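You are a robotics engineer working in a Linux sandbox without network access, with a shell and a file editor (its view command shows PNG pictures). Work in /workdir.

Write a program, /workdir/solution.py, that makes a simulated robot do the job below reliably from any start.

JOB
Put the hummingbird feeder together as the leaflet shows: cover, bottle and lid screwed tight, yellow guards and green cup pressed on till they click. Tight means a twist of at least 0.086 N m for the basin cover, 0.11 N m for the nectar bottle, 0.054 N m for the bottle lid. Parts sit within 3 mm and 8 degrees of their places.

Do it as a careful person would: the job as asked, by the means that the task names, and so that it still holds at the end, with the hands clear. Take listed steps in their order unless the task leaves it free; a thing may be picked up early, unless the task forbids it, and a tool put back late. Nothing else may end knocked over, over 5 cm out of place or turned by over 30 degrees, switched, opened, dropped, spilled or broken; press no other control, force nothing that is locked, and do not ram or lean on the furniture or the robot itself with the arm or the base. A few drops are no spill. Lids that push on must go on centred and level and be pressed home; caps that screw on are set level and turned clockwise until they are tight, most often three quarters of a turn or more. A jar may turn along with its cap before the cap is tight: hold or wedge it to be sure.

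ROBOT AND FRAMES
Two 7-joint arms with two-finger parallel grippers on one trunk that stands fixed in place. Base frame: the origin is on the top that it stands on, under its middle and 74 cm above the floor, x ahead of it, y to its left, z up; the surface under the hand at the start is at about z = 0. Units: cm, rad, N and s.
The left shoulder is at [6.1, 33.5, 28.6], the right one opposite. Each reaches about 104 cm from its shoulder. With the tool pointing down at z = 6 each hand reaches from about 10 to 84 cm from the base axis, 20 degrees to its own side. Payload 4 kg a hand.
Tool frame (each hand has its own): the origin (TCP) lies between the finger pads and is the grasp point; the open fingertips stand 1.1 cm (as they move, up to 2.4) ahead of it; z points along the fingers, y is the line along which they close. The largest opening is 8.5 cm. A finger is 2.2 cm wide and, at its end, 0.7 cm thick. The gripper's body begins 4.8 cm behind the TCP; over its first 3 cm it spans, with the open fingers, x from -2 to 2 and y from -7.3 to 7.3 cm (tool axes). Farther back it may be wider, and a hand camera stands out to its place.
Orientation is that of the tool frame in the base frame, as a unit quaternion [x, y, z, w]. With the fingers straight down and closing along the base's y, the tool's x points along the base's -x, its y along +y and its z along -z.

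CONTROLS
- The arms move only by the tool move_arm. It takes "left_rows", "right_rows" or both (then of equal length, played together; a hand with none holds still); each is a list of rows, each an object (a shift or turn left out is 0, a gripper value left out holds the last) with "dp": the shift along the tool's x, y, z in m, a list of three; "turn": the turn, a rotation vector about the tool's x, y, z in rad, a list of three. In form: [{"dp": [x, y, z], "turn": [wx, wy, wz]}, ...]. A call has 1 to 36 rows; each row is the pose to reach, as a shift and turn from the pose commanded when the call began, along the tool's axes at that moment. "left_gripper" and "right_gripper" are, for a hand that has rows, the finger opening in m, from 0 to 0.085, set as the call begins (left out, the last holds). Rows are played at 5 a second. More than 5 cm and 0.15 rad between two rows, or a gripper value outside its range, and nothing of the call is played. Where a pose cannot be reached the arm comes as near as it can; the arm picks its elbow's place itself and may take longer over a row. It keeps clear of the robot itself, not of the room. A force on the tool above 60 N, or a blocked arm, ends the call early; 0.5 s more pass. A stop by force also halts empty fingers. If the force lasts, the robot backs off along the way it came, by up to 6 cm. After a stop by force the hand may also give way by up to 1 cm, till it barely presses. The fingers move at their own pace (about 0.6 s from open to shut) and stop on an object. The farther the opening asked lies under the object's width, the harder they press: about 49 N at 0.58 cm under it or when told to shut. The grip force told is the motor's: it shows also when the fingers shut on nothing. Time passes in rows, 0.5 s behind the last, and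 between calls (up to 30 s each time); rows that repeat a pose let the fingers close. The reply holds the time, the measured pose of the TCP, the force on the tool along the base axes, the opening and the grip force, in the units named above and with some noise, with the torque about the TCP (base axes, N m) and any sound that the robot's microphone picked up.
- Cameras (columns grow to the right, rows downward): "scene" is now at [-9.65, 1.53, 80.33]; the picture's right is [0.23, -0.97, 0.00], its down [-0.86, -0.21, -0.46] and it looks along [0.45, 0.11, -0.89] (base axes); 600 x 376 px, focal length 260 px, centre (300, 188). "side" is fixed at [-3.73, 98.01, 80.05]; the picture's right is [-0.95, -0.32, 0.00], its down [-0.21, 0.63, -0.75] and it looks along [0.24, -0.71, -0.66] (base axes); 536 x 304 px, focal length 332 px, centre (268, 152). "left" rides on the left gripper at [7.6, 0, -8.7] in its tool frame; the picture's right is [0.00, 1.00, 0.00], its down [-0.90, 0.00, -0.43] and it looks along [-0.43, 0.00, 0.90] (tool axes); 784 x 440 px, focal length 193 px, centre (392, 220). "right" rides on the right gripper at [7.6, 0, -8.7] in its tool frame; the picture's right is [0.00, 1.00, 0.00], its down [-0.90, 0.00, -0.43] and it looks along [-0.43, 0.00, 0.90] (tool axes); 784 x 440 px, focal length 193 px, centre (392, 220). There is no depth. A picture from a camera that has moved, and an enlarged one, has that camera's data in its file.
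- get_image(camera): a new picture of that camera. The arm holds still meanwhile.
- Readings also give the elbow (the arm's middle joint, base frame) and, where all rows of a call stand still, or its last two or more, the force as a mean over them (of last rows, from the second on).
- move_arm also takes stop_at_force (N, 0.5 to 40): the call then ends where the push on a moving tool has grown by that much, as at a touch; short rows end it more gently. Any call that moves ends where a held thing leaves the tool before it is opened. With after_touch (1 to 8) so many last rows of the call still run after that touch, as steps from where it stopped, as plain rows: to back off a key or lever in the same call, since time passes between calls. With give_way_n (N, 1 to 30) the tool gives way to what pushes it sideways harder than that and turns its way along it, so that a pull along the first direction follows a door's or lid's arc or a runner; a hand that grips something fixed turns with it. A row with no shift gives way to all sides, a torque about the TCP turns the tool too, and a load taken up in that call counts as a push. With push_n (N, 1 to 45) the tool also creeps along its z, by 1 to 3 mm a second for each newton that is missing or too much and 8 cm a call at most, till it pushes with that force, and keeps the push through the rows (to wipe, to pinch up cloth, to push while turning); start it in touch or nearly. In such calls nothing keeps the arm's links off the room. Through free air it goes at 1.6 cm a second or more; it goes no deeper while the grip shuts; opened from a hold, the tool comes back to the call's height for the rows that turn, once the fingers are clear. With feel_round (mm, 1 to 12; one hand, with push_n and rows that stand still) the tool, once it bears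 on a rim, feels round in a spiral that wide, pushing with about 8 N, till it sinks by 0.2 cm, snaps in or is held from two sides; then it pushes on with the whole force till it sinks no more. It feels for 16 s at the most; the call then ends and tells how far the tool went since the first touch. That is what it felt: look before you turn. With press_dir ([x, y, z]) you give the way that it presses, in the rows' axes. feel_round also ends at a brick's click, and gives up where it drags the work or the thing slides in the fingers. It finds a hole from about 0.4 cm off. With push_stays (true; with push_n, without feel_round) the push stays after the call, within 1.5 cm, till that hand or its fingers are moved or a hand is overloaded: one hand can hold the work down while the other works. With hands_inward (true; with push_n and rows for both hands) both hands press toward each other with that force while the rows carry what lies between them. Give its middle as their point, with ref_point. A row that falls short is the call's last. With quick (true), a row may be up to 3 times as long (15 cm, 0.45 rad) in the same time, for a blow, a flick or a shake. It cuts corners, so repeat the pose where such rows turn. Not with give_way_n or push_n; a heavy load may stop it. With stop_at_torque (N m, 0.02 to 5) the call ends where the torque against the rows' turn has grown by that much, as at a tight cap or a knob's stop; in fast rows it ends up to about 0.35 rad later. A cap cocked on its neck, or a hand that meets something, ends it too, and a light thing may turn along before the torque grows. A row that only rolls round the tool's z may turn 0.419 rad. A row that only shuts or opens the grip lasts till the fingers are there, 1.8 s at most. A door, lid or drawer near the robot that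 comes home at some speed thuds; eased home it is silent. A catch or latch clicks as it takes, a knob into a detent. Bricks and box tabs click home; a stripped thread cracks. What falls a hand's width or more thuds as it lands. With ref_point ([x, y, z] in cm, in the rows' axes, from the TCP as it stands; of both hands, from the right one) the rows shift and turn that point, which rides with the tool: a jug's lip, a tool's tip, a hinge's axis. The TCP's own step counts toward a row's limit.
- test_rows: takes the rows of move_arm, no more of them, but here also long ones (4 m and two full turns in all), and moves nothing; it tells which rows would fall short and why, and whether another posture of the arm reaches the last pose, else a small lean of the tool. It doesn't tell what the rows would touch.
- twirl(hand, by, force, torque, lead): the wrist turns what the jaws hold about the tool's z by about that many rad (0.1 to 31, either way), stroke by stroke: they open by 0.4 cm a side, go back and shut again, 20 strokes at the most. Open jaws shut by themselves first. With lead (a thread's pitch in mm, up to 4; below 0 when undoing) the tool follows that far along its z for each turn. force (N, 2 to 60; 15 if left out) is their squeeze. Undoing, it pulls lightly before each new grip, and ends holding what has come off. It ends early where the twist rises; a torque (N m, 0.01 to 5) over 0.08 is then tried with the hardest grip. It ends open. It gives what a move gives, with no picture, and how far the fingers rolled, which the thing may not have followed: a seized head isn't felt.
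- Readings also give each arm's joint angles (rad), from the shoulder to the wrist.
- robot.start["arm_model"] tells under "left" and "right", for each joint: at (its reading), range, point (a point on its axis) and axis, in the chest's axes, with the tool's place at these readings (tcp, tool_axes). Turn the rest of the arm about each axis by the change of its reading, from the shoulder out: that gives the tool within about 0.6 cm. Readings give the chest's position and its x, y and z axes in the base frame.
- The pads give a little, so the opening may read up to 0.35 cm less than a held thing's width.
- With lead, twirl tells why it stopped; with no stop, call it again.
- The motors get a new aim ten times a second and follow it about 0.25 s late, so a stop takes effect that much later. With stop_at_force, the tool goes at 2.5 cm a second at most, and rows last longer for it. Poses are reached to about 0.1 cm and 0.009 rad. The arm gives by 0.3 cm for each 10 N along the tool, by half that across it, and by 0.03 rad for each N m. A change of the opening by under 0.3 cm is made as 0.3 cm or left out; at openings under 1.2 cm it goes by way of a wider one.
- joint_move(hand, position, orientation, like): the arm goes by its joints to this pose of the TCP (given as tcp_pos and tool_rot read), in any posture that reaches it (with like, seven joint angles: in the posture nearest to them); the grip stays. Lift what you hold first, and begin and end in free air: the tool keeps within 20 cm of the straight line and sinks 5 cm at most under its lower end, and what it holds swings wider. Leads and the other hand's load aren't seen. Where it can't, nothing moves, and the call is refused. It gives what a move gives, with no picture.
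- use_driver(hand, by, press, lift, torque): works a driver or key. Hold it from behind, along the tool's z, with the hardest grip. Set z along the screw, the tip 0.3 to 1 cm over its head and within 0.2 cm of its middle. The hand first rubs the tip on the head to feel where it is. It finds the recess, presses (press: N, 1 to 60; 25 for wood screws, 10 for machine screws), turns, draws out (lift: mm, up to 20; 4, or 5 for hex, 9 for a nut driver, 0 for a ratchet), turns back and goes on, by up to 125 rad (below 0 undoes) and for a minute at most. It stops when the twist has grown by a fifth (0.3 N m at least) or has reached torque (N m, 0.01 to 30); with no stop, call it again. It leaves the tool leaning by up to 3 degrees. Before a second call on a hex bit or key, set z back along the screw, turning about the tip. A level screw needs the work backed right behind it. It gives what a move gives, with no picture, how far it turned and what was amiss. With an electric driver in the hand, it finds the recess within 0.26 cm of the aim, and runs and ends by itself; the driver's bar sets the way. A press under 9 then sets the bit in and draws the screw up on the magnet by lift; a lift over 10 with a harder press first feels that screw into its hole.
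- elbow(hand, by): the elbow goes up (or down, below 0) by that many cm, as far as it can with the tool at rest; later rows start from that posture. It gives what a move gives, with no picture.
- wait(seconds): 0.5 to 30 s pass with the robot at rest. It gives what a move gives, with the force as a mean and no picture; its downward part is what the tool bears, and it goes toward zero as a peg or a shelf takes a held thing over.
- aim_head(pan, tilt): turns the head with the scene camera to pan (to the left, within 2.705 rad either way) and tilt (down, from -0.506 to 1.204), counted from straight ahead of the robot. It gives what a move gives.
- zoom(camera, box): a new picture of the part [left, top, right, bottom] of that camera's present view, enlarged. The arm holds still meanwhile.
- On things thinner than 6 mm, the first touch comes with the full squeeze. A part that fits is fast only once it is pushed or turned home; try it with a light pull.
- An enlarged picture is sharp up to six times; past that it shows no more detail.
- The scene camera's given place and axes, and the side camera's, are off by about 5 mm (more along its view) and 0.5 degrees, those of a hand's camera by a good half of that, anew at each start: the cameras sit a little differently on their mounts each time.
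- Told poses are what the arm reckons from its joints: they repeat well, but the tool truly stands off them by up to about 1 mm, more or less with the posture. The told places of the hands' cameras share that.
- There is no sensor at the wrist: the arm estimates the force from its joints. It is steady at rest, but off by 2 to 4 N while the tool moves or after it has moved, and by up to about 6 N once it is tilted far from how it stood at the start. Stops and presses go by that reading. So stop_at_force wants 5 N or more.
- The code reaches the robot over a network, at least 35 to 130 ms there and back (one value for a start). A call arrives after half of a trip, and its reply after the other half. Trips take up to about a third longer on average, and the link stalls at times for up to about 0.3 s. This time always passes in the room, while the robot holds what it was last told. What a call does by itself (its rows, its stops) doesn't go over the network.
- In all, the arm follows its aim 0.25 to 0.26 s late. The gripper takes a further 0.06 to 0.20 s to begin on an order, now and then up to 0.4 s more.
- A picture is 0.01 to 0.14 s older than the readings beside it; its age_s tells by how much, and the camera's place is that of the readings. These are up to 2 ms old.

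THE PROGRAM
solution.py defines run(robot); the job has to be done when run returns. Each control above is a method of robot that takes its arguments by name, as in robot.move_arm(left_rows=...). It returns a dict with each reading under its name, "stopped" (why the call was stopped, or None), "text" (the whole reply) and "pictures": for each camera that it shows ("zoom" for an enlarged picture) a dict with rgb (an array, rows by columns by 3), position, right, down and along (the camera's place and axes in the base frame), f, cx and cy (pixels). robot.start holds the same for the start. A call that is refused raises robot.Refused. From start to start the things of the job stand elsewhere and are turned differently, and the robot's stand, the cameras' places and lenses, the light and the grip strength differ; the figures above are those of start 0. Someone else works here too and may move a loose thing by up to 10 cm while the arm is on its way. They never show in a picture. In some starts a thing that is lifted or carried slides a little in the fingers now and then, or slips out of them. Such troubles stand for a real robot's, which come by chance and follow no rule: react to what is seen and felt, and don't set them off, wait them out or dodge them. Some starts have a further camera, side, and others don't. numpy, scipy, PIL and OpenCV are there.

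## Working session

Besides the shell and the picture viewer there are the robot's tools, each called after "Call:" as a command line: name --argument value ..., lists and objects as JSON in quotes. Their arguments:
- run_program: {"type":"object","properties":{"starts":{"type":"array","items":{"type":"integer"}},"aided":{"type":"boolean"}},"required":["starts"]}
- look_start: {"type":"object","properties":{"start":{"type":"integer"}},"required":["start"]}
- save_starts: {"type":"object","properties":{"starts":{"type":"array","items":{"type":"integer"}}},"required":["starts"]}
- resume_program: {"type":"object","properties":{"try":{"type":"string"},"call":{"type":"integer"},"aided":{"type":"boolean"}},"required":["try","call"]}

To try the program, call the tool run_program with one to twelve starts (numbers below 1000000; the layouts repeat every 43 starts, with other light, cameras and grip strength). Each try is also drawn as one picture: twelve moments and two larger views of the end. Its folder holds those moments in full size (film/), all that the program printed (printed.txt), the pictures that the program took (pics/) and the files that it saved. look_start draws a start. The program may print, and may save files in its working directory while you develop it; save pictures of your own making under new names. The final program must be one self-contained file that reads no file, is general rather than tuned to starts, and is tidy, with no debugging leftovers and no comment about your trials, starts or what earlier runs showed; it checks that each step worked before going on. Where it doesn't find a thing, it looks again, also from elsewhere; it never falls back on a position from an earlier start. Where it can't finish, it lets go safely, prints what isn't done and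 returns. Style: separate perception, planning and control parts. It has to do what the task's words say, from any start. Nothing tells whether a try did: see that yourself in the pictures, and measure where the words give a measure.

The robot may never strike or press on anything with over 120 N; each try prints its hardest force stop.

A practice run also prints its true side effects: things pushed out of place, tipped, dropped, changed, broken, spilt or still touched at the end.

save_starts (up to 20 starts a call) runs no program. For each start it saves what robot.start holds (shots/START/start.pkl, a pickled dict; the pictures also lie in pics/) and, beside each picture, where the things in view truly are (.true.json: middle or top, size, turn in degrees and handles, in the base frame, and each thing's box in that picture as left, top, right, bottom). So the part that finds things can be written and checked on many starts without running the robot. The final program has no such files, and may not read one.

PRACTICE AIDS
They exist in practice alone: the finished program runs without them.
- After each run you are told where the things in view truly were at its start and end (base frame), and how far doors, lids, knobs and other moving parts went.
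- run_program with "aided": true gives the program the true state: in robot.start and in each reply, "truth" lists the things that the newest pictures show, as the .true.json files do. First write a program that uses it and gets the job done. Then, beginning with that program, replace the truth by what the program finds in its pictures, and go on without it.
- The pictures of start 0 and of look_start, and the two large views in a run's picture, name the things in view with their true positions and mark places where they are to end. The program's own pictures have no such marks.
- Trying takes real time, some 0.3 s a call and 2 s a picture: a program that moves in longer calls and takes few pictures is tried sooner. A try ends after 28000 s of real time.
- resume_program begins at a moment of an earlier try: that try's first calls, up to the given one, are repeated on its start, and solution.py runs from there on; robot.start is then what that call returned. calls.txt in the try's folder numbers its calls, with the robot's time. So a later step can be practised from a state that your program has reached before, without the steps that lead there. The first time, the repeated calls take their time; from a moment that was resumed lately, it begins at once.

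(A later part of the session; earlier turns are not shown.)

```bash
cd /workdir && cat src/30_vision.py
```

```text
# ======================================================================================
# Perception: finding parts and fitting their outlines in single pictures
# ======================================================================================

def excess(a, b):
    return (a - b) / (a + b + 16)


# For each tone: how it follows from red, green and blue, and the step that counts as an edge.
TONES = {
    "red": (lambda r, g, b: excess(r, g), 0.14),
    "yellow": (lambda r, g, b: (np.minimum(r, g) - b) / (np.maximum(r, b) + 30), 0.13),
    "green": (lambda r, g, b: np.tanh(5 * excess(g, np.maximum(r, b)).clip(-0.08)), 0.2),
    "wood": (lambda r, g, b: excess(r, b), 0.08),
    "white": (lambda r, g, b: np.log(np.minimum(g, b) + 30), 0.12),
    "dark": (lambda r, g, b: -np.log(r + 30), 0.2),
    "pale": (lambda r, g, b: np.log(b + 30), 0.03),
    "tint": (lambda r, g, b: excess(g + b, 2 * r), 0.012),
    "gleam": (lambda r, g, b: np.log(r + 30), 0.06),
    "shade": (lambda r, g, b: np.log(r + 30), 0.04),
}
# Outlines that only the light draws: their lack proves nothing. A shade may fall either way.
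LIGHT_TONES = ("gleam", "shade")


class View:
    """A picture with its camera, and with the regions in which something is known to be in the way."""

    def __init__(self, picture):
        self.rgb = cv2.GaussianBlur(np.float32(picture["rgb"]), (0, 0), 0.6)
        self.place = np.array(picture["position"], float)
        self.axes = np.column_stack([picture["right"], picture["down"], picture["along"]])
        self.focal = picture["f"]
        self.centre = np.array([picture["cx"], picture["cy"]]) - 0.5
        self.clear = np.ones(self.rgb.shape[:2], np.uint8)
        self.tones = {}

    def moved(self, pose):
        self.place, self.axes = pose[:3, :3] @ self.place + pose[:3, 3], pose[:3, :3] @ self.axes
        return self

    def without(self, things, margin=0.0, above=-np.inf):
        """The same view with some more things in the way, as far as their pieces reach above a level."""
        other = copy(self)
        other.clear, other.tones = self.clear.copy(), dict(self.tones)
        for thing in things:
            hulls = [hull for hull in thing.kind.hulls if apply(thing.pose, hull)[:, 2].max() > above]
            other.hide(hulls, thing.pose, margin)
        return other

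    def depth(self, points):
        return (points - self.place) @ self.axes[:, 2]

    def project(self, points):
        local = (points - self.place) @ self.axes
        return self.centre + self.focal * local[..., :2] / np.maximum(local[..., 2:], 1e-3)

    def pixel_size(self, point):
        return max(self.depth(point), 1.0) / self.focal

    def sample(self, tone, pixels):
        if tone not in self.tones:
            self.tones[tone] = TONES[tone][0](*cv2.split(self.rgb))
        return self.read(self.tones[tone], pixels, cv2.INTER_LINEAR, cv2.BORDER_REPLICATE)

    def shows(self, pixels):
        return self.read(self.clear, pixels, cv2.INTER_NEAREST, cv2.BORDER_CONSTANT) > 0

    @staticmethod
    def read(image, pixels, interpolation, border):
        grid = np.float32(np.clip(pixels, -100, 1e4)).reshape(len(pixels), -1, 2)
        if not grid.size:
            return np.zeros(pixels.shape[:-1])
        return cv2.remap(image, grid, None, interpolation, borderMode=border).reshape(pixels.shape[:-1])

    def paint(self, mask, pieces, pose):
        """Fills the silhouettes of convex pieces into a mask and returns their corners in turn."""
        rims = []
        for piece in pieces:
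            points = apply(pose, piece)
            points = points[self.depth(points) > 0.5]
            if len(points) > 2:
                pixels = np.float32(self.project(points))
                order = cv2.convexHull(pixels, returnPoints=False)[:, 0]
                corners = pixels[order]
                if np.abs(corners).max() > 2 * max(mask.shape):
                    frame = np.float32([(-1, -1), (1, -1), (1, 1), (-1, 1)]) * max(mask.shape)
                    corners = cv2.intersectConvexConvex(corners, frame)[1]
                if corners is not None:
                    cv2.fillConvexPoly(mask, np.int32(np.round(corners * 8)), 1, shift=3)
                rims.append(points[order])
        return rims

    def hide(self, pieces, pose=np.eye(4), margin=0.0):
        """Marks the pieces as being in the way, with a margin in rad around them."""
        mask = np.zeros_like(self.clear)
        self.paint(mask, pieces, pose)
        self.clear[cv2.dilate(mask, np.ones((1 + 2 * int(margin * self.focal),) * 2)) > 0] = 0

    def outline(self, pieces, pose, alike=()):
        """Points in plain view on the joint silhouette of the pieces, their outward normals in the picture,
        and the number of points on all of it. It has no edge where it meets pieces that look alike."""
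        mask = np.zeros_like(self.clear)
        self.paint(mask, alike, pose)
        rims = self.paint(mask, pieces, pose)
        if not rims:
            return np.zeros((0, 3)), np.zeros((0, 2)), 100
        starts, ends = np.vstack(rims), np.vstack([np.roll(rim, -1, 0) for rim in rims])
        sides = self.project(ends) - self.project(starts)
        run = np.append(0, np.cumsum(norm(sides)))
        count = int(np.clip(run[-1], 12, 110 + 8 * len(pieces)))
        side, part = np.divmod(np.interp((np.arange(count) + 0.5) / count * run[-1], run, np.arange(len(run))), 1)
        side = np.minimum(side.astype(int), len(sides) - 1)
        points = starts[side] + part[:, None] * (ends - starts)[side]
        normals = unit(sides[side, ::-1] * [1, -1])
        pixels = self.project(points)
        outer = self.read(mask, pixels + 1.6 * normals, cv2.INTER_NEAREST, cv2.BORDER_CONSTANT) == 0
        seen = outer & self.shows(pixels + 3 * normals) & self.shows(pixels - 3 * normals)
        return points[seen], normals[seen], max(outer.sum(), 1)

    def share_seen(self, thing):
        points, _, size = self.outline(thing.kind.pieces, thing.pose)
        return len(points) / size

    def steps(self, tone, pixels, normals, gap):
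        """How sharply the tone falls along the normals, in units of the step that counts as an edge.
        Pale glass is lighter than its ground, or darker and tinted."""
        def fall(name):
            return (self.sample(name, pixels - gap * normals) - self.sample(name, pixels + gap * normals)) / TONES[name][1]

        if tone == "pale":
            return np.maximum(fall(tone), 1.2 * fall("tint") - 0.5 * fall(tone))
        return np.abs(fall(tone)) if tone == "shade" else fall(tone)

    def edges(self, tone, points, normals, reach):
        """The offset in pixels to the best edge within reach of each point, and its strength."""
        offsets = np.linspace(-reach, reach, 25)
        spacing = offsets[1] - offsets[0]
        pixels = self.project(points)[:, None] + offsets[:, None] * normals[:, None]
        steps = self.steps(tone, pixels, normals[:, None], max(1.4, spacing)) * self.shows(pixels)
        best = np.argmax(steps * (1 - 0.6 * (offsets / reach) ** 2), axis=1)
        strength = steps[np.arange(len(best)), best]
        near = np.abs(offsets - offsets[best, None]) <= max(2.5, 1.5 * spacing)
        weights = np.maximum(steps - 0.5 * strength[:, None], 1e-6) * near
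        return weights @ offsets / weights.sum(axis=1), strength


@dataclass
class Fit:
    """A fitted pose; for each layer, its tone, the number of points on its outline, the share
    of them in view, the share of those on an edge and how exactly they lie on it."""
    pose: np.ndarray
    tones: list
    sizes: np.ndarray
    seen: np.ndarray
    support: np.ndarray
    exactness: np.ndarray

    @property
    def likeness(self):
        """A stricter score, for telling apart the ways in which a part may lie."""
        weights = np.sqrt(self.sizes) * self.seen * [tone not in LIGHT_TONES for tone in self.tones]
        return float(weights @ self.exactness / max(weights.sum(), 8))

    def score(self, enough):
        """How well the picture bears the fit out, if that share of the first outline is enough to see."""
        shown = np.minimum(1, self.seen / enough)
        weights = np.minimum(self.sizes, 100) * shown + 1e-6
        telling = [tone not in LIGHT_TONES for tone in self.tones]
        return float(shown[0] * max(np.average(self.support, weights=weights * chosen) for chosen in (telling, 1)))


def screens(view, layers, pose, pieces, tone):
    """The other pieces in front of which a layer shows no edge: those of its tone, glass that hides it,
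    and all of them if it is a dark mark on an end that is turned away."""
    eye, level = apply(inverse(pose), view.place)[0], pieces[0][0, 2]
    away = tone == "dark" and unit(eye - level * UP)[2] * (1 if level else -1) < 0.25
    return [piece for other, others in layers if others is not pieces for piece in others
            if away or other == tone != "dark" or (other, tone) == ("pale", "red") and eye[2] > piece[:, 2].min()]


def fit_outline(views, layers, pose, frame, spread, reach):
    """Moves a model until its outlines lie on the edges in one or more pictures.

    spread: how far it is expected to be off, along and about the frame's axes; 0 holds it fast.
    reach: how far from the outline an edge is sought at first.
    """
    free = np.flatnonzero(spread)
    prior = np.diag(1 / np.asarray(spread, float)[free] ** 2)
    outlines = [(view, view.pixel_size(frame[:3, 3]), *layer) for view in views for layer in layers]
    fine = max(0.13, *[2.5 * pixel for _, pixel, _, _ in outlines])
    nudges = [frame @ shift(*d[:3]) @ turn(*d[3:]) @ inverse(frame) for d in 1e-3 * np.eye(6)[free]]
    change, result = np.zeros(6), pose
    for span in [*np.geomspace(max(reach, fine), fine, 4), fine]:
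        slopes, misses, weights = [], [], []
        sizes, seen, support, exactness = np.zeros((4, len(outlines)))
        for i, (view, pixel, tone, pieces) in enumerate(outlines):
            points, normals, sizes[i] = view.outline(pieces, result, screens(view, layers, result, pieces, tone))
            if not len(points):
                continue
            offsets, strength = view.edges(tone, points, normals, span / pixel)
            off = np.where(strength > 1, np.abs(offsets) * pixel / fine, np.inf)
            seen[i], support[i], exactness[i] = len(points) / sizes[i], np.mean(off < 0.65), np.mean(np.exp(-8 * off ** 2))
            moves = [view.project(apply(nudge, points)) - view.project(points) for nudge in nudges]
            slopes.append(1e3 * pixel * np.einsum("kni,ni->nk", moves, normals))
            misses.append(offsets * pixel)
            weights.append(np.clip(strength - 0.5, 0, 1.5) * 12 / max(sizes[i], 40))
        if not slopes:
            break
        slopes, misses, weights = np.vstack(slopes), np.hstack(misses), np.hstack(weights)
        step = np.zeros(len(free))
        for scale in span * np.array([1.0, 0.5, 0.3, 0.25]):
            trust = weights / (1 + ((misses - slopes @ step) / scale) ** 2) ** 2 / (0.3 * span) ** 2
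            step = np.linalg.solve(slopes.T * trust @ slopes + prior, slopes.T * trust @ misses - prior @ change[free])
        change[free] += step
        result = frame @ shift(*change[:3]) @ turn(*change[3:]) @ inverse(frame) @ pose
    return Fit(result, [tone for _, _, tone, _ in outlines], sizes, seen, support, exactness)


def outline_match(view, layers, pose, gap):
    """A quick, tolerant measure of how well the outlines lie on edges."""
    total = 0.0
    for tone, pieces in layers:
        points, normals, _ = view.outline(pieces, pose)
        if len(points):
            steps = view.steps(tone, view.project(points), normals, max(1.5, gap / view.pixel_size(points[0])))
            total += np.tanh(steps / 3).sum() / max(len(points), 10)
    return total


def blob_response(view, kind, height, middle, radius):
    """A grid on the level at that height, and how strongly each of its points shows the kind's blob."""
    _, inner, outer = kind.blob
    tone = kind.colour
    cell = float(np.clip(outer[0] / 10, 0.2, 0.4))
    level = level_grid(np.arange(-radius - outer[1], radius + outer[1], cell), np.append(middle[:2], height))
    pixels = view.project(level)
    shown = np.float32(view.shows(pixels) & (view.depth(level) > 1))
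    values = np.float32(view.sample(tone, pixels)) * shown
    span = np.arange(-np.ceil(outer[1] / cell), np.ceil(outer[1] / cell) + 1) * cell
    distance = np.hypot(*np.meshgrid(span, span))
    means, valid = [], norm(level[..., :2] - middle[:2]) <= radius
    for low, high in (inner, outer):
        kernel = np.float32((distance >= low) & (distance <= high))
        share = cv2.filter2D(shown, -1, kernel / kernel.sum())
        means.append(cv2.filter2D(values, -1, kernel / kernel.sum()) / np.maximum(share, 0.05))
        valid &= share > 0.2
    return level, np.float32((means[0] - means[1]) * valid / TONES[tone][1])


def peaks(grid, response):
    """The points of a grid at which a response is strong and stronger than round about, best first."""
    chosen = (response > 0.7) & (response >= cv2.dilate(response, np.ones((9, 9))))
    return grid[chosen][np.argsort(-response[chosen])]


def spot_raised_blobs(views, kind, middle, radius, heights):
    """Likely places of a kind's blob at any of the heights, on which all views agree; best first."""
    grids, responses = [], []
    for height in heights:
        levels, each = zip(*[blob_response(view, kind, height, middle, radius) for view in views])
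        grids.append(levels[0])
        responses.append(0.8 * np.min(each, axis=0) + 0.2 * np.max(each, axis=0))
    best = np.argmax(responses, axis=0)
    return peaks(np.take_along_axis(np.array(grids), best[None, ..., None], 0)[0], np.max(responses, axis=0))


def best_of(things):
    return max(things, key=lambda thing: thing.score)


def fit_resting(view, kind, pose, reach, rise=0.0):
    """Fits a part that rests on a level surface; its score tells how well the picture bears it out."""
    turns = 0.3 if kind.period or tilt_of(pose) > 0.3 else 0.0
    frame = shift(*Thing(kind, pose).middle)
    fit = fit_outline([view], kind.layers, pose, frame, (5, 5, rise, 0, 0, turns), reach)
    return Thing(kind, fit.pose, fit.score(0.5))


def fit_held(view, kind, tool, grasp, opening, slide=0.06):
    """Fits a part between the fingers; grasp is the tool's pose in the part's frame, as far as known,
    and slide is how far the part may be off along the fingers."""
    layers, pose = [*kind.layers, *kind.details], tool @ inverse(grasp)
    if kind is SEAL:
        squeeze = inverse(pose) @ tool @ np.diag([1, opening / (2 * kind.radius), 1, 1]) @ inverse(tool) @ pose
        layers = [(tone, [apply(squeeze, piece) for piece in pieces]) for tone, pieces in layers]
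    size = max(kind.radius, kind.height / 2)
    spread = (0.3, 0.04, slide, 0.003 * size, 0.008 * size, 0.02 * bool(kind.period))
    fit = fit_outline([view], layers, pose, tool @ shift(z=tip_reach(opening) - 0.6), spread, 0.5 + slide / 2)
    return Thing(kind, fit.pose, fit.score(0.25))


def fit_pads(view, tool, opening):
    """How far the fingers show off the tool's pose, in the tool frame; None if they don't show clearly."""
    pose = tool
    for reach in (0.8, 0.3):
        fit = fit_outline([view], [("dark", pad_linings(opening))], pose, tool, (0.5, 0.5, 0.5, 0, 0, 0), reach)
        pose = fit.pose
    return (inverse(tool) @ pose)[:3, 3] if fit.support[0] > 0.8 else None


def fit_any_turn(view, kind, spot, tilt, height, yaw=0.0):
    """Fits a resting part that has its blob near the spot and may be turned any way from the yaw."""
    lying = tilt > 0.3
    if kind.period and not lying:
        pose = standing(spot, yaw, height)
        spot = fit_outline([view], kind.layers[:1], pose, pose, (5, 5, 0, 0, 0, 0), 0.8).pose[:3, 3]
    turns = np.arange(0, 2 * np.pi, 0.2) if lying else np.arange(0, kind.period + 0.01, 0.07) - kind.period / 2
    poses = [standing(spot, yaw + by, height) @ shift(x=-kind.blob[0] * np.sin(tilt)) @ turn(y=tilt) for by in turns]
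    layers = kind.layers if lying else kind.layers[1:] or kind.layers
    matches = [outline_match(view, layers, pose, 0.5 if lying else 0.15) for pose in poses]
    poses = [poses[i] for i in np.argsort(matches)[-3 if lying else -1:]]
    if kind is BLOCK:
        return best_of(fit_resting(view, kind, poses[0] @ turn(z=by), 0.8) for by in (0, np.pi / 2))
    return best_of(fit_resting(view, kind, pose, 0.8 if lying or not kind.period else 0.35) for pose in poses)


def detect(view, kind, middle, radius, allowed, yaw=0.0):
    """Parts of a kind that may rest within a circle, at spots that are allowed, best first."""
    found = []
    for tilt, height in kind.rests:
        for rise in (0.0, 1.5) if kind is BOTTLE and tilt else (0.0,):
            spots = peaks(*blob_response(view, kind, height + kind.blob[0] * np.cos(tilt) + rise, middle, radius))
            for spot in spots[allowed(spots)][:2 * kind.count + 2]:
                found.append(fit_any_turn(view, kind, spot, tilt, height, yaw))
    return sorted(found, key=lambda thing: -thing.score)


def attitudes(kind):
    """Rotations that point a kind's axis all ways in which it may come to lie, the closer the larger it is."""
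    step = float(np.clip(1 / max(kind.radius, kind.height / 2), 0.14, 0.52))
    most = 0.6 if kind.radius > 6 else np.pi / 2 if kind.two_sided else np.pi
    return [turn(z=yaw) @ turn(y=tilt) for tilt in np.linspace(0, most, 1 + round(most / step))
            for yaw in np.linspace(0, 2 * np.pi, max(1, round(2 * np.pi * np.sin(tilt) / step)), endpoint=False)]


def fit_astray(views, kind, spot):
    """Fits a part that has its blob near the spot and may lie any way, in views from different sides."""
    layers = [*kind.layers, *kind.details, *kind.marks]

    def best_matches(poses, gap, count):
        return sorted(poses, key=lambda pose: -sum(outline_match(view, kind.layers, pose, gap) for view in views))[:count]

    def fit(pose, reach):
        spread = (1, 1, 1, 0.5, 0.5, 0.3 * bool(kind.period))
        return fit_outline(views, layers, pose, pose @ shift(z=kind.blob[0]), spread, reach)

    size = min(kind.radius / 2, 1.2)
    poses = [shift(*spot) @ attitude @ shift(z=-kind.blob[0]) for attitude in attitudes(kind)]
    if kind.height > 3:
        # The blob of a tall part tells its height poorly, so it is also tried right on the table.
        poses += [shift(z=-apply(pose, kind.surface)[:, 2].min()) @ pose for pose in poses]
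    fits = sorted((fit(pose, size) for pose in best_matches(poses, size / 2, 46 if kind.radius < 1 else 12)),
                  key=lambda found: -found.likeness)[:3]
    turns = [turn(z=by) for by in np.arange(0, kind.period + 0.01, 0.07)]
    found = max((fit(best_matches([first.pose @ by for by in turns], 0.15, 1)[0], 0.3) for first in fits),
                key=lambda found: found.likeness)
    return Thing(kind, found.pose, found.likeness)


def lies_as_thought(view, thing):
    """Whether a close view shows a thing where it is thought to be, and with the same end up."""
    kind = thing.kind
    fit = fit_outline([view], [*kind.layers, *kind.details, *kind.marks], thing.pose, thing.pose, (1, 1, 0, 0, 0, 0), 0.5)
    return norm(fit.pose[:3, 3] - thing.place) < 0.5 and fit.likeness > (0.3 if thing.examined else 0.72)


def weigh(views, guess):
    """The guess as refitted in the view that bears it out best, scored by how much all views speak for it."""
    fits = [best_of(fit_resting(view, guess.kind, guess.pose, reach) for reach in (0.8, 2.0))
            for view in views if view.share_seen(guess) > 0.5]
    best = best_of(fits) if fits else guess
    return Thing(guess.kind, best.pose, sum(max(thing.score - 0.55, -0.25) for thing in fits))


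def leaflet_match(view, places, yaw):
    """How much the view shows a light rectangle with red print on it, if the leaflet stands at those places."""
    steps, margin = np.linspace(0.06, 0.94, 7), 0.035
    corner, sides = LEAFLET_FACE[0], [LEAFLET_FACE[1] - LEAFLET_FACE[0], LEAFLET_RISE]

    def pixels(spots, at):
        return view.project(at[:, None] + apply(turn(z=yaw), corner + np.array(spots) @ sides))

    inside, outside = (pixels([spot for t in steps for spot in ((t, d), (t, 1 - d), (d, t), (1 - d, t))], places)
                       for d in (margin, -margin))
    fall = np.tanh(4 * (view.sample("white", inside) - view.sample("white", outside)))
    match = (fall * view.shows(inside) * view.shows(outside)).mean(axis=1)
    likely = np.flatnonzero(match > 0.1)
    if len(likely):
        red = view.sample("red", pixels([(u, v) for u in steps for v in steps], places[likely]))
        printed = np.mean(red > np.median(red, axis=1, keepdims=True) + 0.1, axis=1)
        match[likely] *= np.clip(printed / 0.06, 0.3, 1)
    normal = np.cross(*sides) @ turn(z=yaw)[:3, :3].T
    return match * ((places - view.place) @ normal > 0)


def find_leaflet(views, reach):
    """The pose of the leaflet that all views together bear out best, or None."""
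    places = level_grid(np.arange(-reach, reach, 1.5), 0).reshape(-1, 3)
    places = places[(norm(places) < reach) & (places[:, 0] > -reach / 4)]
    yaws = np.arange(0, 2 * np.pi, np.pi / 36)
    matches = np.array([sum(leaflet_match(view, places, yaw) for view in views) for yaw in yaws])
    if matches.max() < 0.6:
        return None
    row, column = np.unravel_index(np.argmax(matches), matches.shape)
    pose = standing(places[column], yaws[row])
    fits = [fit_outline([view], [("white", [LEAFLET_FACE])], pose, pose, (1, 1, 0, 0, 0, 0.05), 1.5) for view in views]
    return max(fits, key=lambda fit: fit.score(1)).pose


def edge_field(view, level):
    """The colour edges on a grid of points, as complex numbers whose angle is twice that of their normal."""
    pixels = view.project(level)
    tones = [cv2.GaussianBlur(gain * view.sample(tone, pixels), (0, 0), 1) for tone, gain in (("white", 1), ("wood", 5))]
    field = sum((along_x + 1j * along_y) ** 2 for along_y, along_x in map(np.gradient, tones))
    shown = cv2.erode(np.uint8(view.shows(pixels) & (view.depth(level) > 1)), np.ones((5, 5)))
    return field / (np.abs(field) + 0.02 ** 2) * shown


def find_table(views, leaflet):
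    """The pose of the table under the robot and the leaflet, with edges along its rim and none inside; or None."""
    half = int(norm(TABLE_HALVES)) + 2
    level = level_grid(np.arange(-2.0 * half, 2 * half + 1), 0)
    field = sum(edge_field(view, level) for view in views)
    offsets = level[half:-half, half:-half]
    carried = np.vstack([np.zeros(3), apply(leaflet, LEAFLET_FOOT[:2])])
    best, pose = 0.4 * 4 * TABLE_HALVES.sum(), None
    for yaw in yaw_of(leaflet) + np.radians(np.arange(-45, 45, 0.5)):
        axes = turn(z=yaw)[:3, :2]
        beyond = np.abs(offsets @ axes) - TABLE_HALVES
        rim = beyond.max(axis=-1)
        kernel = (np.maximum(1 - np.abs(rim), 0) - (np.abs(rim + 5) < 2) / 8) * np.sign(beyond @ (1, -1))
        match = cv2.filter2D(np.real(field * np.exp(-2j * yaw)), -1, kernel)[half:-half, half:-half]
        match *= np.all(np.abs((carried - offsets[..., None, :]) @ axes) < TABLE_HALVES, axis=(-1, -2))
        if match.max() > best:
            best, pose = match.max(), standing(offsets.reshape(-1, 3)[match.argmax()], yaw)
    return pose
```

```bash
cd /workdir && cat src/35_scene.py
```

```text
# ======================================================================================
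# Perception: what lies where on the table
# ======================================================================================

FAIR_SCORE, GOOD_SCORE, SURE_SCORE = 0.45, 0.62, 0.75
ARM_REACH, WALL_GAP = 112.0, 1.5


class Scene:
    """The things found so far. Those in mounted make up the feeder, basin first."""

    def __init__(self, shoulders):
        self.shoulders = shoulders
        self.things, self.mounted = [], []
        self.held = None
        self.leaflet, self.table = None, None
        self.refuted = []

    def loose(self, kind):
        return [t for t in self.things if t.kind is kind and t not in self.mounted and t is not self.held]

    def fitted(self, kind):
        return [t for t in self.mounted if t.kind is kind]

    def missing(self):
        return [kind for kind in KINDS if sum(t.kind is kind for t in self.things) < kind.count]

    def obstacles(self):
        return [t for t in self.things if t is not self.held]

    def refute(self, thing):
        """Forgets a thing; the like of it will need more proof at that place."""
        self.things.remove(thing)
        self.refuted.append(thing)

    def find_furniture(self, views):
        """Finds the leaflet and the table, and tells whether it did."""
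        if self.leaflet is None:
            self.leaflet = find_leaflet(views, ARM_REACH)
        if self.leaflet is not None:
            for view in views:
                self.hide_leaflet(view)
            self.table = find_table(views, self.leaflet)
        return self.table is not None

    def outside(self, points):
        """How far points lie beyond the table's edges, seen from above."""
        return (np.abs(apply(inverse(self.table), points)[..., :2]) - TABLE_HALVES).max(axis=-1)

    def wall_distance(self, points):
        """A wall may rise just behind each edge of the table but the one that the leaflet faces."""
        if self.table is None:
            return np.full(points.shape[:-1], np.inf)
        x, y, _ = np.moveaxis(apply(inverse(self.table), points), -1, 0)
        return np.minimum(TABLE_HALVES[0] - x, TABLE_HALVES[1] - np.abs(y)) + WALL_GAP

    def leaflet_distance(self, points):
        if self.leaflet is None:
            return np.full(points.shape[:-1], np.inf)
        x, y, z = np.moveaxis(apply(inverse(self.leaflet), points), -1, 0)
        slope = unit(LEAFLET_RISE)
        profile = np.max([z * slope[0] - x * slope[2], z - LEAFLET_RISE[2], x - LEAFLET_DEPTH], axis=0)
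        beside = np.abs(y) - LEAFLET_HALF_WIDTH
        return np.hypot(np.maximum(profile, 0), np.maximum(beside, 0)) + np.minimum(np.maximum(profile, beside), 0)

    def hide_leaflet(self, view):
        if self.leaflet is not None:
            view.hide([np.vstack([LEAFLET_FACE, LEAFLET_FOOT])], self.leaflet, 0.015)

    def update(self, view, middle, radius, wanted=None):
        """Refits the loose things within a circle, and seeks those that are missing or have been moved;
        the wanted one even if little of its place shows. Returns the things that the view bears out."""
        view = view.without(self.mounted + [self.held] * bool(self.held), 0.015)
        borne_out, doubted = self.refit(view, middle, radius, wanted)
        return borne_out + self.seek(view, middle, radius + 8, doubted)

    def refit(self, view, middle, radius, wanted=None):
        """Refits the things that rest within a circle. Returns those borne out and those in doubt."""
        borne_out, doubted = [], []
        for thing in [t for kind in KINDS for t in self.loose(kind) if norm((t.middle - middle)[:2]) < radius]:
            if thing.astray:
                continue
            again = fit_resting(view, thing.kind, thing.pose, 0.6)
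            if thing is wanted and again.score < SURE_SCORE:
                again = best_of([again, fit_resting(view, thing.kind, thing.pose, 2.0)])
            alone = all(t.kind is not thing.kind or t.floor_distance(again.middle) > 0 for t in borne_out)
            if alone and again.score > (GOOD_SCORE if thing is wanted else SURE_SCORE):
                thing.pose = again.pose
                borne_out.append(thing)
            elif thing is wanted or view.share_seen(thing) > 0.8:
                doubted.append(thing)
        return borne_out, doubted

    def seek(self, view, middle, radius, doubted):
        """Seeks missing things, and doubted ones anew, within a circle. Returns those that it finds."""
        finds = []
        for kind in KINDS:
            if kind not in self.missing() and all(t.kind is not kind for t in doubted):
                continue
            for found in detect(view, kind, middle, radius, lambda spots: self.vacant(kind, spots, doubted)):
                former = min((t for t in doubted if t.kind is kind), default=None,
                             key=lambda t: norm(t.middle - found.middle))
                near = former and norm(former.middle - found.middle) < 3
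                if found.score < (GOOD_SCORE if near else SURE_SCORE):
                    continue
                if not self.vacant(kind, found.middle[None], doubted)[0]:
                    continue
                if near or former and kind not in self.missing():
                    doubted.remove(former)
                    former.move_to(found.pose)
                    former.examined = False
                    finds.append(former)
                elif kind in self.missing():
                    self.things.append(found)
                    finds.append(found)
        return finds

    def survey(self, fresh, older):
        """Takes stock of the loose things anew, the large ones first. What was known and what the fresh
        views suggest is weighed in all views, and the guesses best borne out are kept."""
        known = [t for kind in KINDS for t in self.loose(kind)]
        self.things = [t for t in self.things if t not in known]
        for kinds in [KINDS[:3]] + [(kind,) for kind in KINDS[3:]]:
            if not set(kinds) & set(self.missing()):
                continue
            in_the_way = [t for t in self.things if (t.kind, *kinds) != (BLOCK, SEAL)]
            views = [view.without(in_the_way, 0.004) for view in fresh + older]
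            guesses = []
            for kind in [kind for kind in kinds if kind in self.missing()]:
                guesses += [(t, 0.3) for t in known if t.kind is kind]
                for view in views[:len(fresh)]:
                    found = detect(view, kind, self.table[:3, 3], norm(TABLE_HALVES), lambda s: self.vacant(kind, s))
                    guesses += [(t, 0.0) for t in found if t.score > GOOD_SCORE]
            things = [weigh(views, guess) for guess, _ in guesses]
            for thing, (_, credit) in zip(things, guesses):
                thing.score += credit - 0.6 * sum(t.kind is thing.kind and norm(t.middle - thing.middle) < 2
                                                  for t in self.refuted)
            for thing in sorted(things, key=lambda t: -t.score):
                wanted = thing.score > 0.2 and thing.kind in self.missing()
                if wanted and self.vacant(thing.kind, thing.middle[None], (), 1)[0]:
                    self.things.append(thing)

    def likely_spots(self, views, kind, middle, radius):
        """Where two views from above suggest that a part of the kind has fallen; best first."""
        for view in views:
            self.refit(view.without(self.mounted, 0.015), middle, radius)
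        views = [view.without(self.alike(kind), 0.006) for view in views]
        top = max([1.5] + [t.place[2] + t.kind.height for t in self.mounted if t.kind.radius > 6])
        heights = np.arange(0.3, top + kind.blob[0] + 0.5, 0.4)
        spots = spot_raised_blobs(views, kind, middle, radius, heights)
        return spots[self.outside(spots) < 0]

    def examine(self, views, kind, spot):
        """The part of the kind that two close views show near a spot, lying any way."""
        views = [view.without(self.alike(kind), 0.006).without(self.things, 0.004, spot[2] + 0.5) for view in views]
        found = fit_astray(views, kind, spot)
        found.come_to_rest()
        return found

    def alike(self, kind):
        return [t for t in self.things if t.kind.colour == kind.colour]

    def vacant(self, kind, spots, doubted=(), margin=0.0):
        """Whether a part of the kind could lie at the spots, by a margin away from the like of it."""
        free = (self.outside(spots) < 0) & (self.leaflet_distance(spots) > 0)
        for other in self.obstacles():
            if other not in doubted and {kind, other.kind} != {SEAL, BLOCK}:
                free &= other.floor_distance(spots) > margin * (other.kind is kind)
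        if kind is SEAL:
            blocks = [norm((spots - block.place)[:, :2]) < 2.5 for block in self.loose(BLOCK)]
            free &= np.any(blocks, axis=0) == (spots[:, 2] > 1)
        return free

    @property
    def site(self):
        """The feeder's middle, on the table's level."""
        return self.mounted[0].place * (1, 1, 0)

    @property
    def tower(self):
        """The parts that stand on the cover's neck and hide it."""
        return [t for t in self.mounted if t.kind in (BOTTLE, LID, MOAT)]

    def add_to_feeder(self, thing):
        seat = min(self.seats(thing.kind), key=lambda place: norm(place - thing.place))
        thing.pose = standing(seat, yaw_of(thing.pose), thing.kind.seat)
        self.mounted.append(thing)

    def ports(self):
        """The places of the four ports, on the table's level."""
        yaw = yaw_of(self.fitted(COVER)[0].pose)
        return [self.site + PORT_RADIUS * heading(yaw + i * np.pi / 2) for i in range(4)]

    def pegs(self):
        """What else may stand up from the feeder: its ports, and the moat while its place isn't known."""
        pegs = [Thing(PEG, standing(place, z=COVER.seat)) for place in self.ports()] if self.fitted(COVER) else []
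        if self.fitted(LID) and MOAT in self.missing():
            pegs.append(Thing(MOAT, standing(self.site, z=MOAT.seat)))
        return pegs

    def seats(self, kind):
        """The places on the feeder, on the table's level, that still lack a part of the kind."""
        places = self.ports() if kind.count > 1 else [self.site]
        return [p for p in places if all(norm((t.place - p)[:2]) > 1 for t in self.fitted(kind))]

    def fit_seated(self, view, thing):
        """Fits a part that has just been put on, at the height of its seat."""
        seat = min(self.seats(thing.kind), key=lambda place: norm(place - thing.place))
        if thing.kind is RING:
            return self.fit_ring(view, seat)
        return fit_resting(view, thing.kind, standing(seat, yaw_of(thing.pose), thing.kind.seat), 0.5)

    def seated(self, thing):
        """Whether a thing sits in one of the places that lack it."""
        off = min(norm((thing.place - place)[:2]) for place in self.seats(thing.kind))
        return off < 0.35 and abs(thing.place[2] - thing.kind.seat) < 0.3 and tilt_of(thing.pose) < 0.12

    def feeder(self):
        """The foot of the feeder as far as it is put together, as one thing."""
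        basin = self.mounted[0]
        if self.fitted(BOTTLE):
            return Thing(CLOSED_BASIN, basin.pose)
        if not self.fitted(COVER):
            return Thing(RINGED_BASIN if self.fitted(RING) else BASIN, basin.pose)
        pose = standing(self.site, yaw_of(self.fitted(COVER)[0].pose))
        rim, neck, ports = ([piece + COVER.seat * UP for piece in pieces] for _, pieces in COVER.layers)
        layers = [("red", rim + [HUB]), ("dark", neck)]
        covered = {kind: [any(norm((t.place - place)[:2]) < 1 for t in self.fitted(kind)) for place in self.ports()]
                   for kind in (FLOWER, GUARD)}
        pegs = [np.maximum(port, (-np.inf, -np.inf, GUARD.seat * flower))
                for port, flower, guard in zip(ports, covered[FLOWER], covered[GUARD]) if not guard]
        guards = repeated(GUARD.pieces[0] + (PORT_RADIUS, 0, GUARD.seat), 4)
        guards = [piece for piece, there in zip(guards, covered[GUARD]) if there]
        layers += [layer for layer in (("shade", pegs), ("yellow", guards)) if layer[1]]
        return Thing(Kind("feeder", layers, COVER.solids, CLOSED_BASIN.blob, period=COVER.period), pose)

    def track_feeder(self, view, turned=False):
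        """Refits the feeder, or seeks it if it has been moved or turned. Tells whether it was found."""
        feeder = self.feeder()
        found = None if turned else fit_resting(view, feeder.kind, feeder.pose, 0.5)
        if turned or found.score < GOOD_SCORE:
            others = [fit_any_turn(view, feeder.kind, feeder.place, 0, 0, yaw_of(feeder.pose))] + [found] * (not turned)
            if others[0].score < GOOD_SCORE:
                others += detect(view, feeder.kind, feeder.place, 14, lambda s: self.outside(s) < 0, yaw_of(feeder.pose))
            found = best_of(others)
        if found.score < FAIR_SCORE:
            return False
        before = feeder.pose
        feeder.move_to(found.pose)
        self.carry_feeder(feeder.pose @ inverse(before))
        return True

    def track_top(self, view):
        """Refits the feeder by its topmost part, the bottle or the lid. Tells whether that shows."""
        top = self.mounted[-1]
        found = fit_resting(view, BOTTLE_MOUTH if top.kind is BOTTLE else top.kind, top.pose, 0.6)
        if found.score > FAIR_SCORE:
            self.carry_feeder(shift(*found.place - top.place))
        return found.score > FAIR_SCORE

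    def carry_feeder(self, motion):
        for thing in self.mounted:
            thing.pose = motion @ thing.pose

    def fit_ring(self, view, place):
        others = [t for t in self.mounted if t.kind not in (BASIN, RING, FLOWER, GUARD)]
        return fit_any_turn(view.without(others + [Thing(BASIN, self.mounted[0].pose)], 0.004), RING, place, 0, RING.seat)

    def track_ring(self, view):
        """Refits the perch ring round the basin. Tells by how much it has turned, or None if it doesn't show."""
        ring = self.fitted(RING)[0]
        found = self.fit_ring(view, ring.place)
        if found.score < 0.3:
            return None
        before = yaw_of(ring.pose)
        ring.move_to(found.pose)
        return wrap(yaw_of(ring.pose) - before)
```

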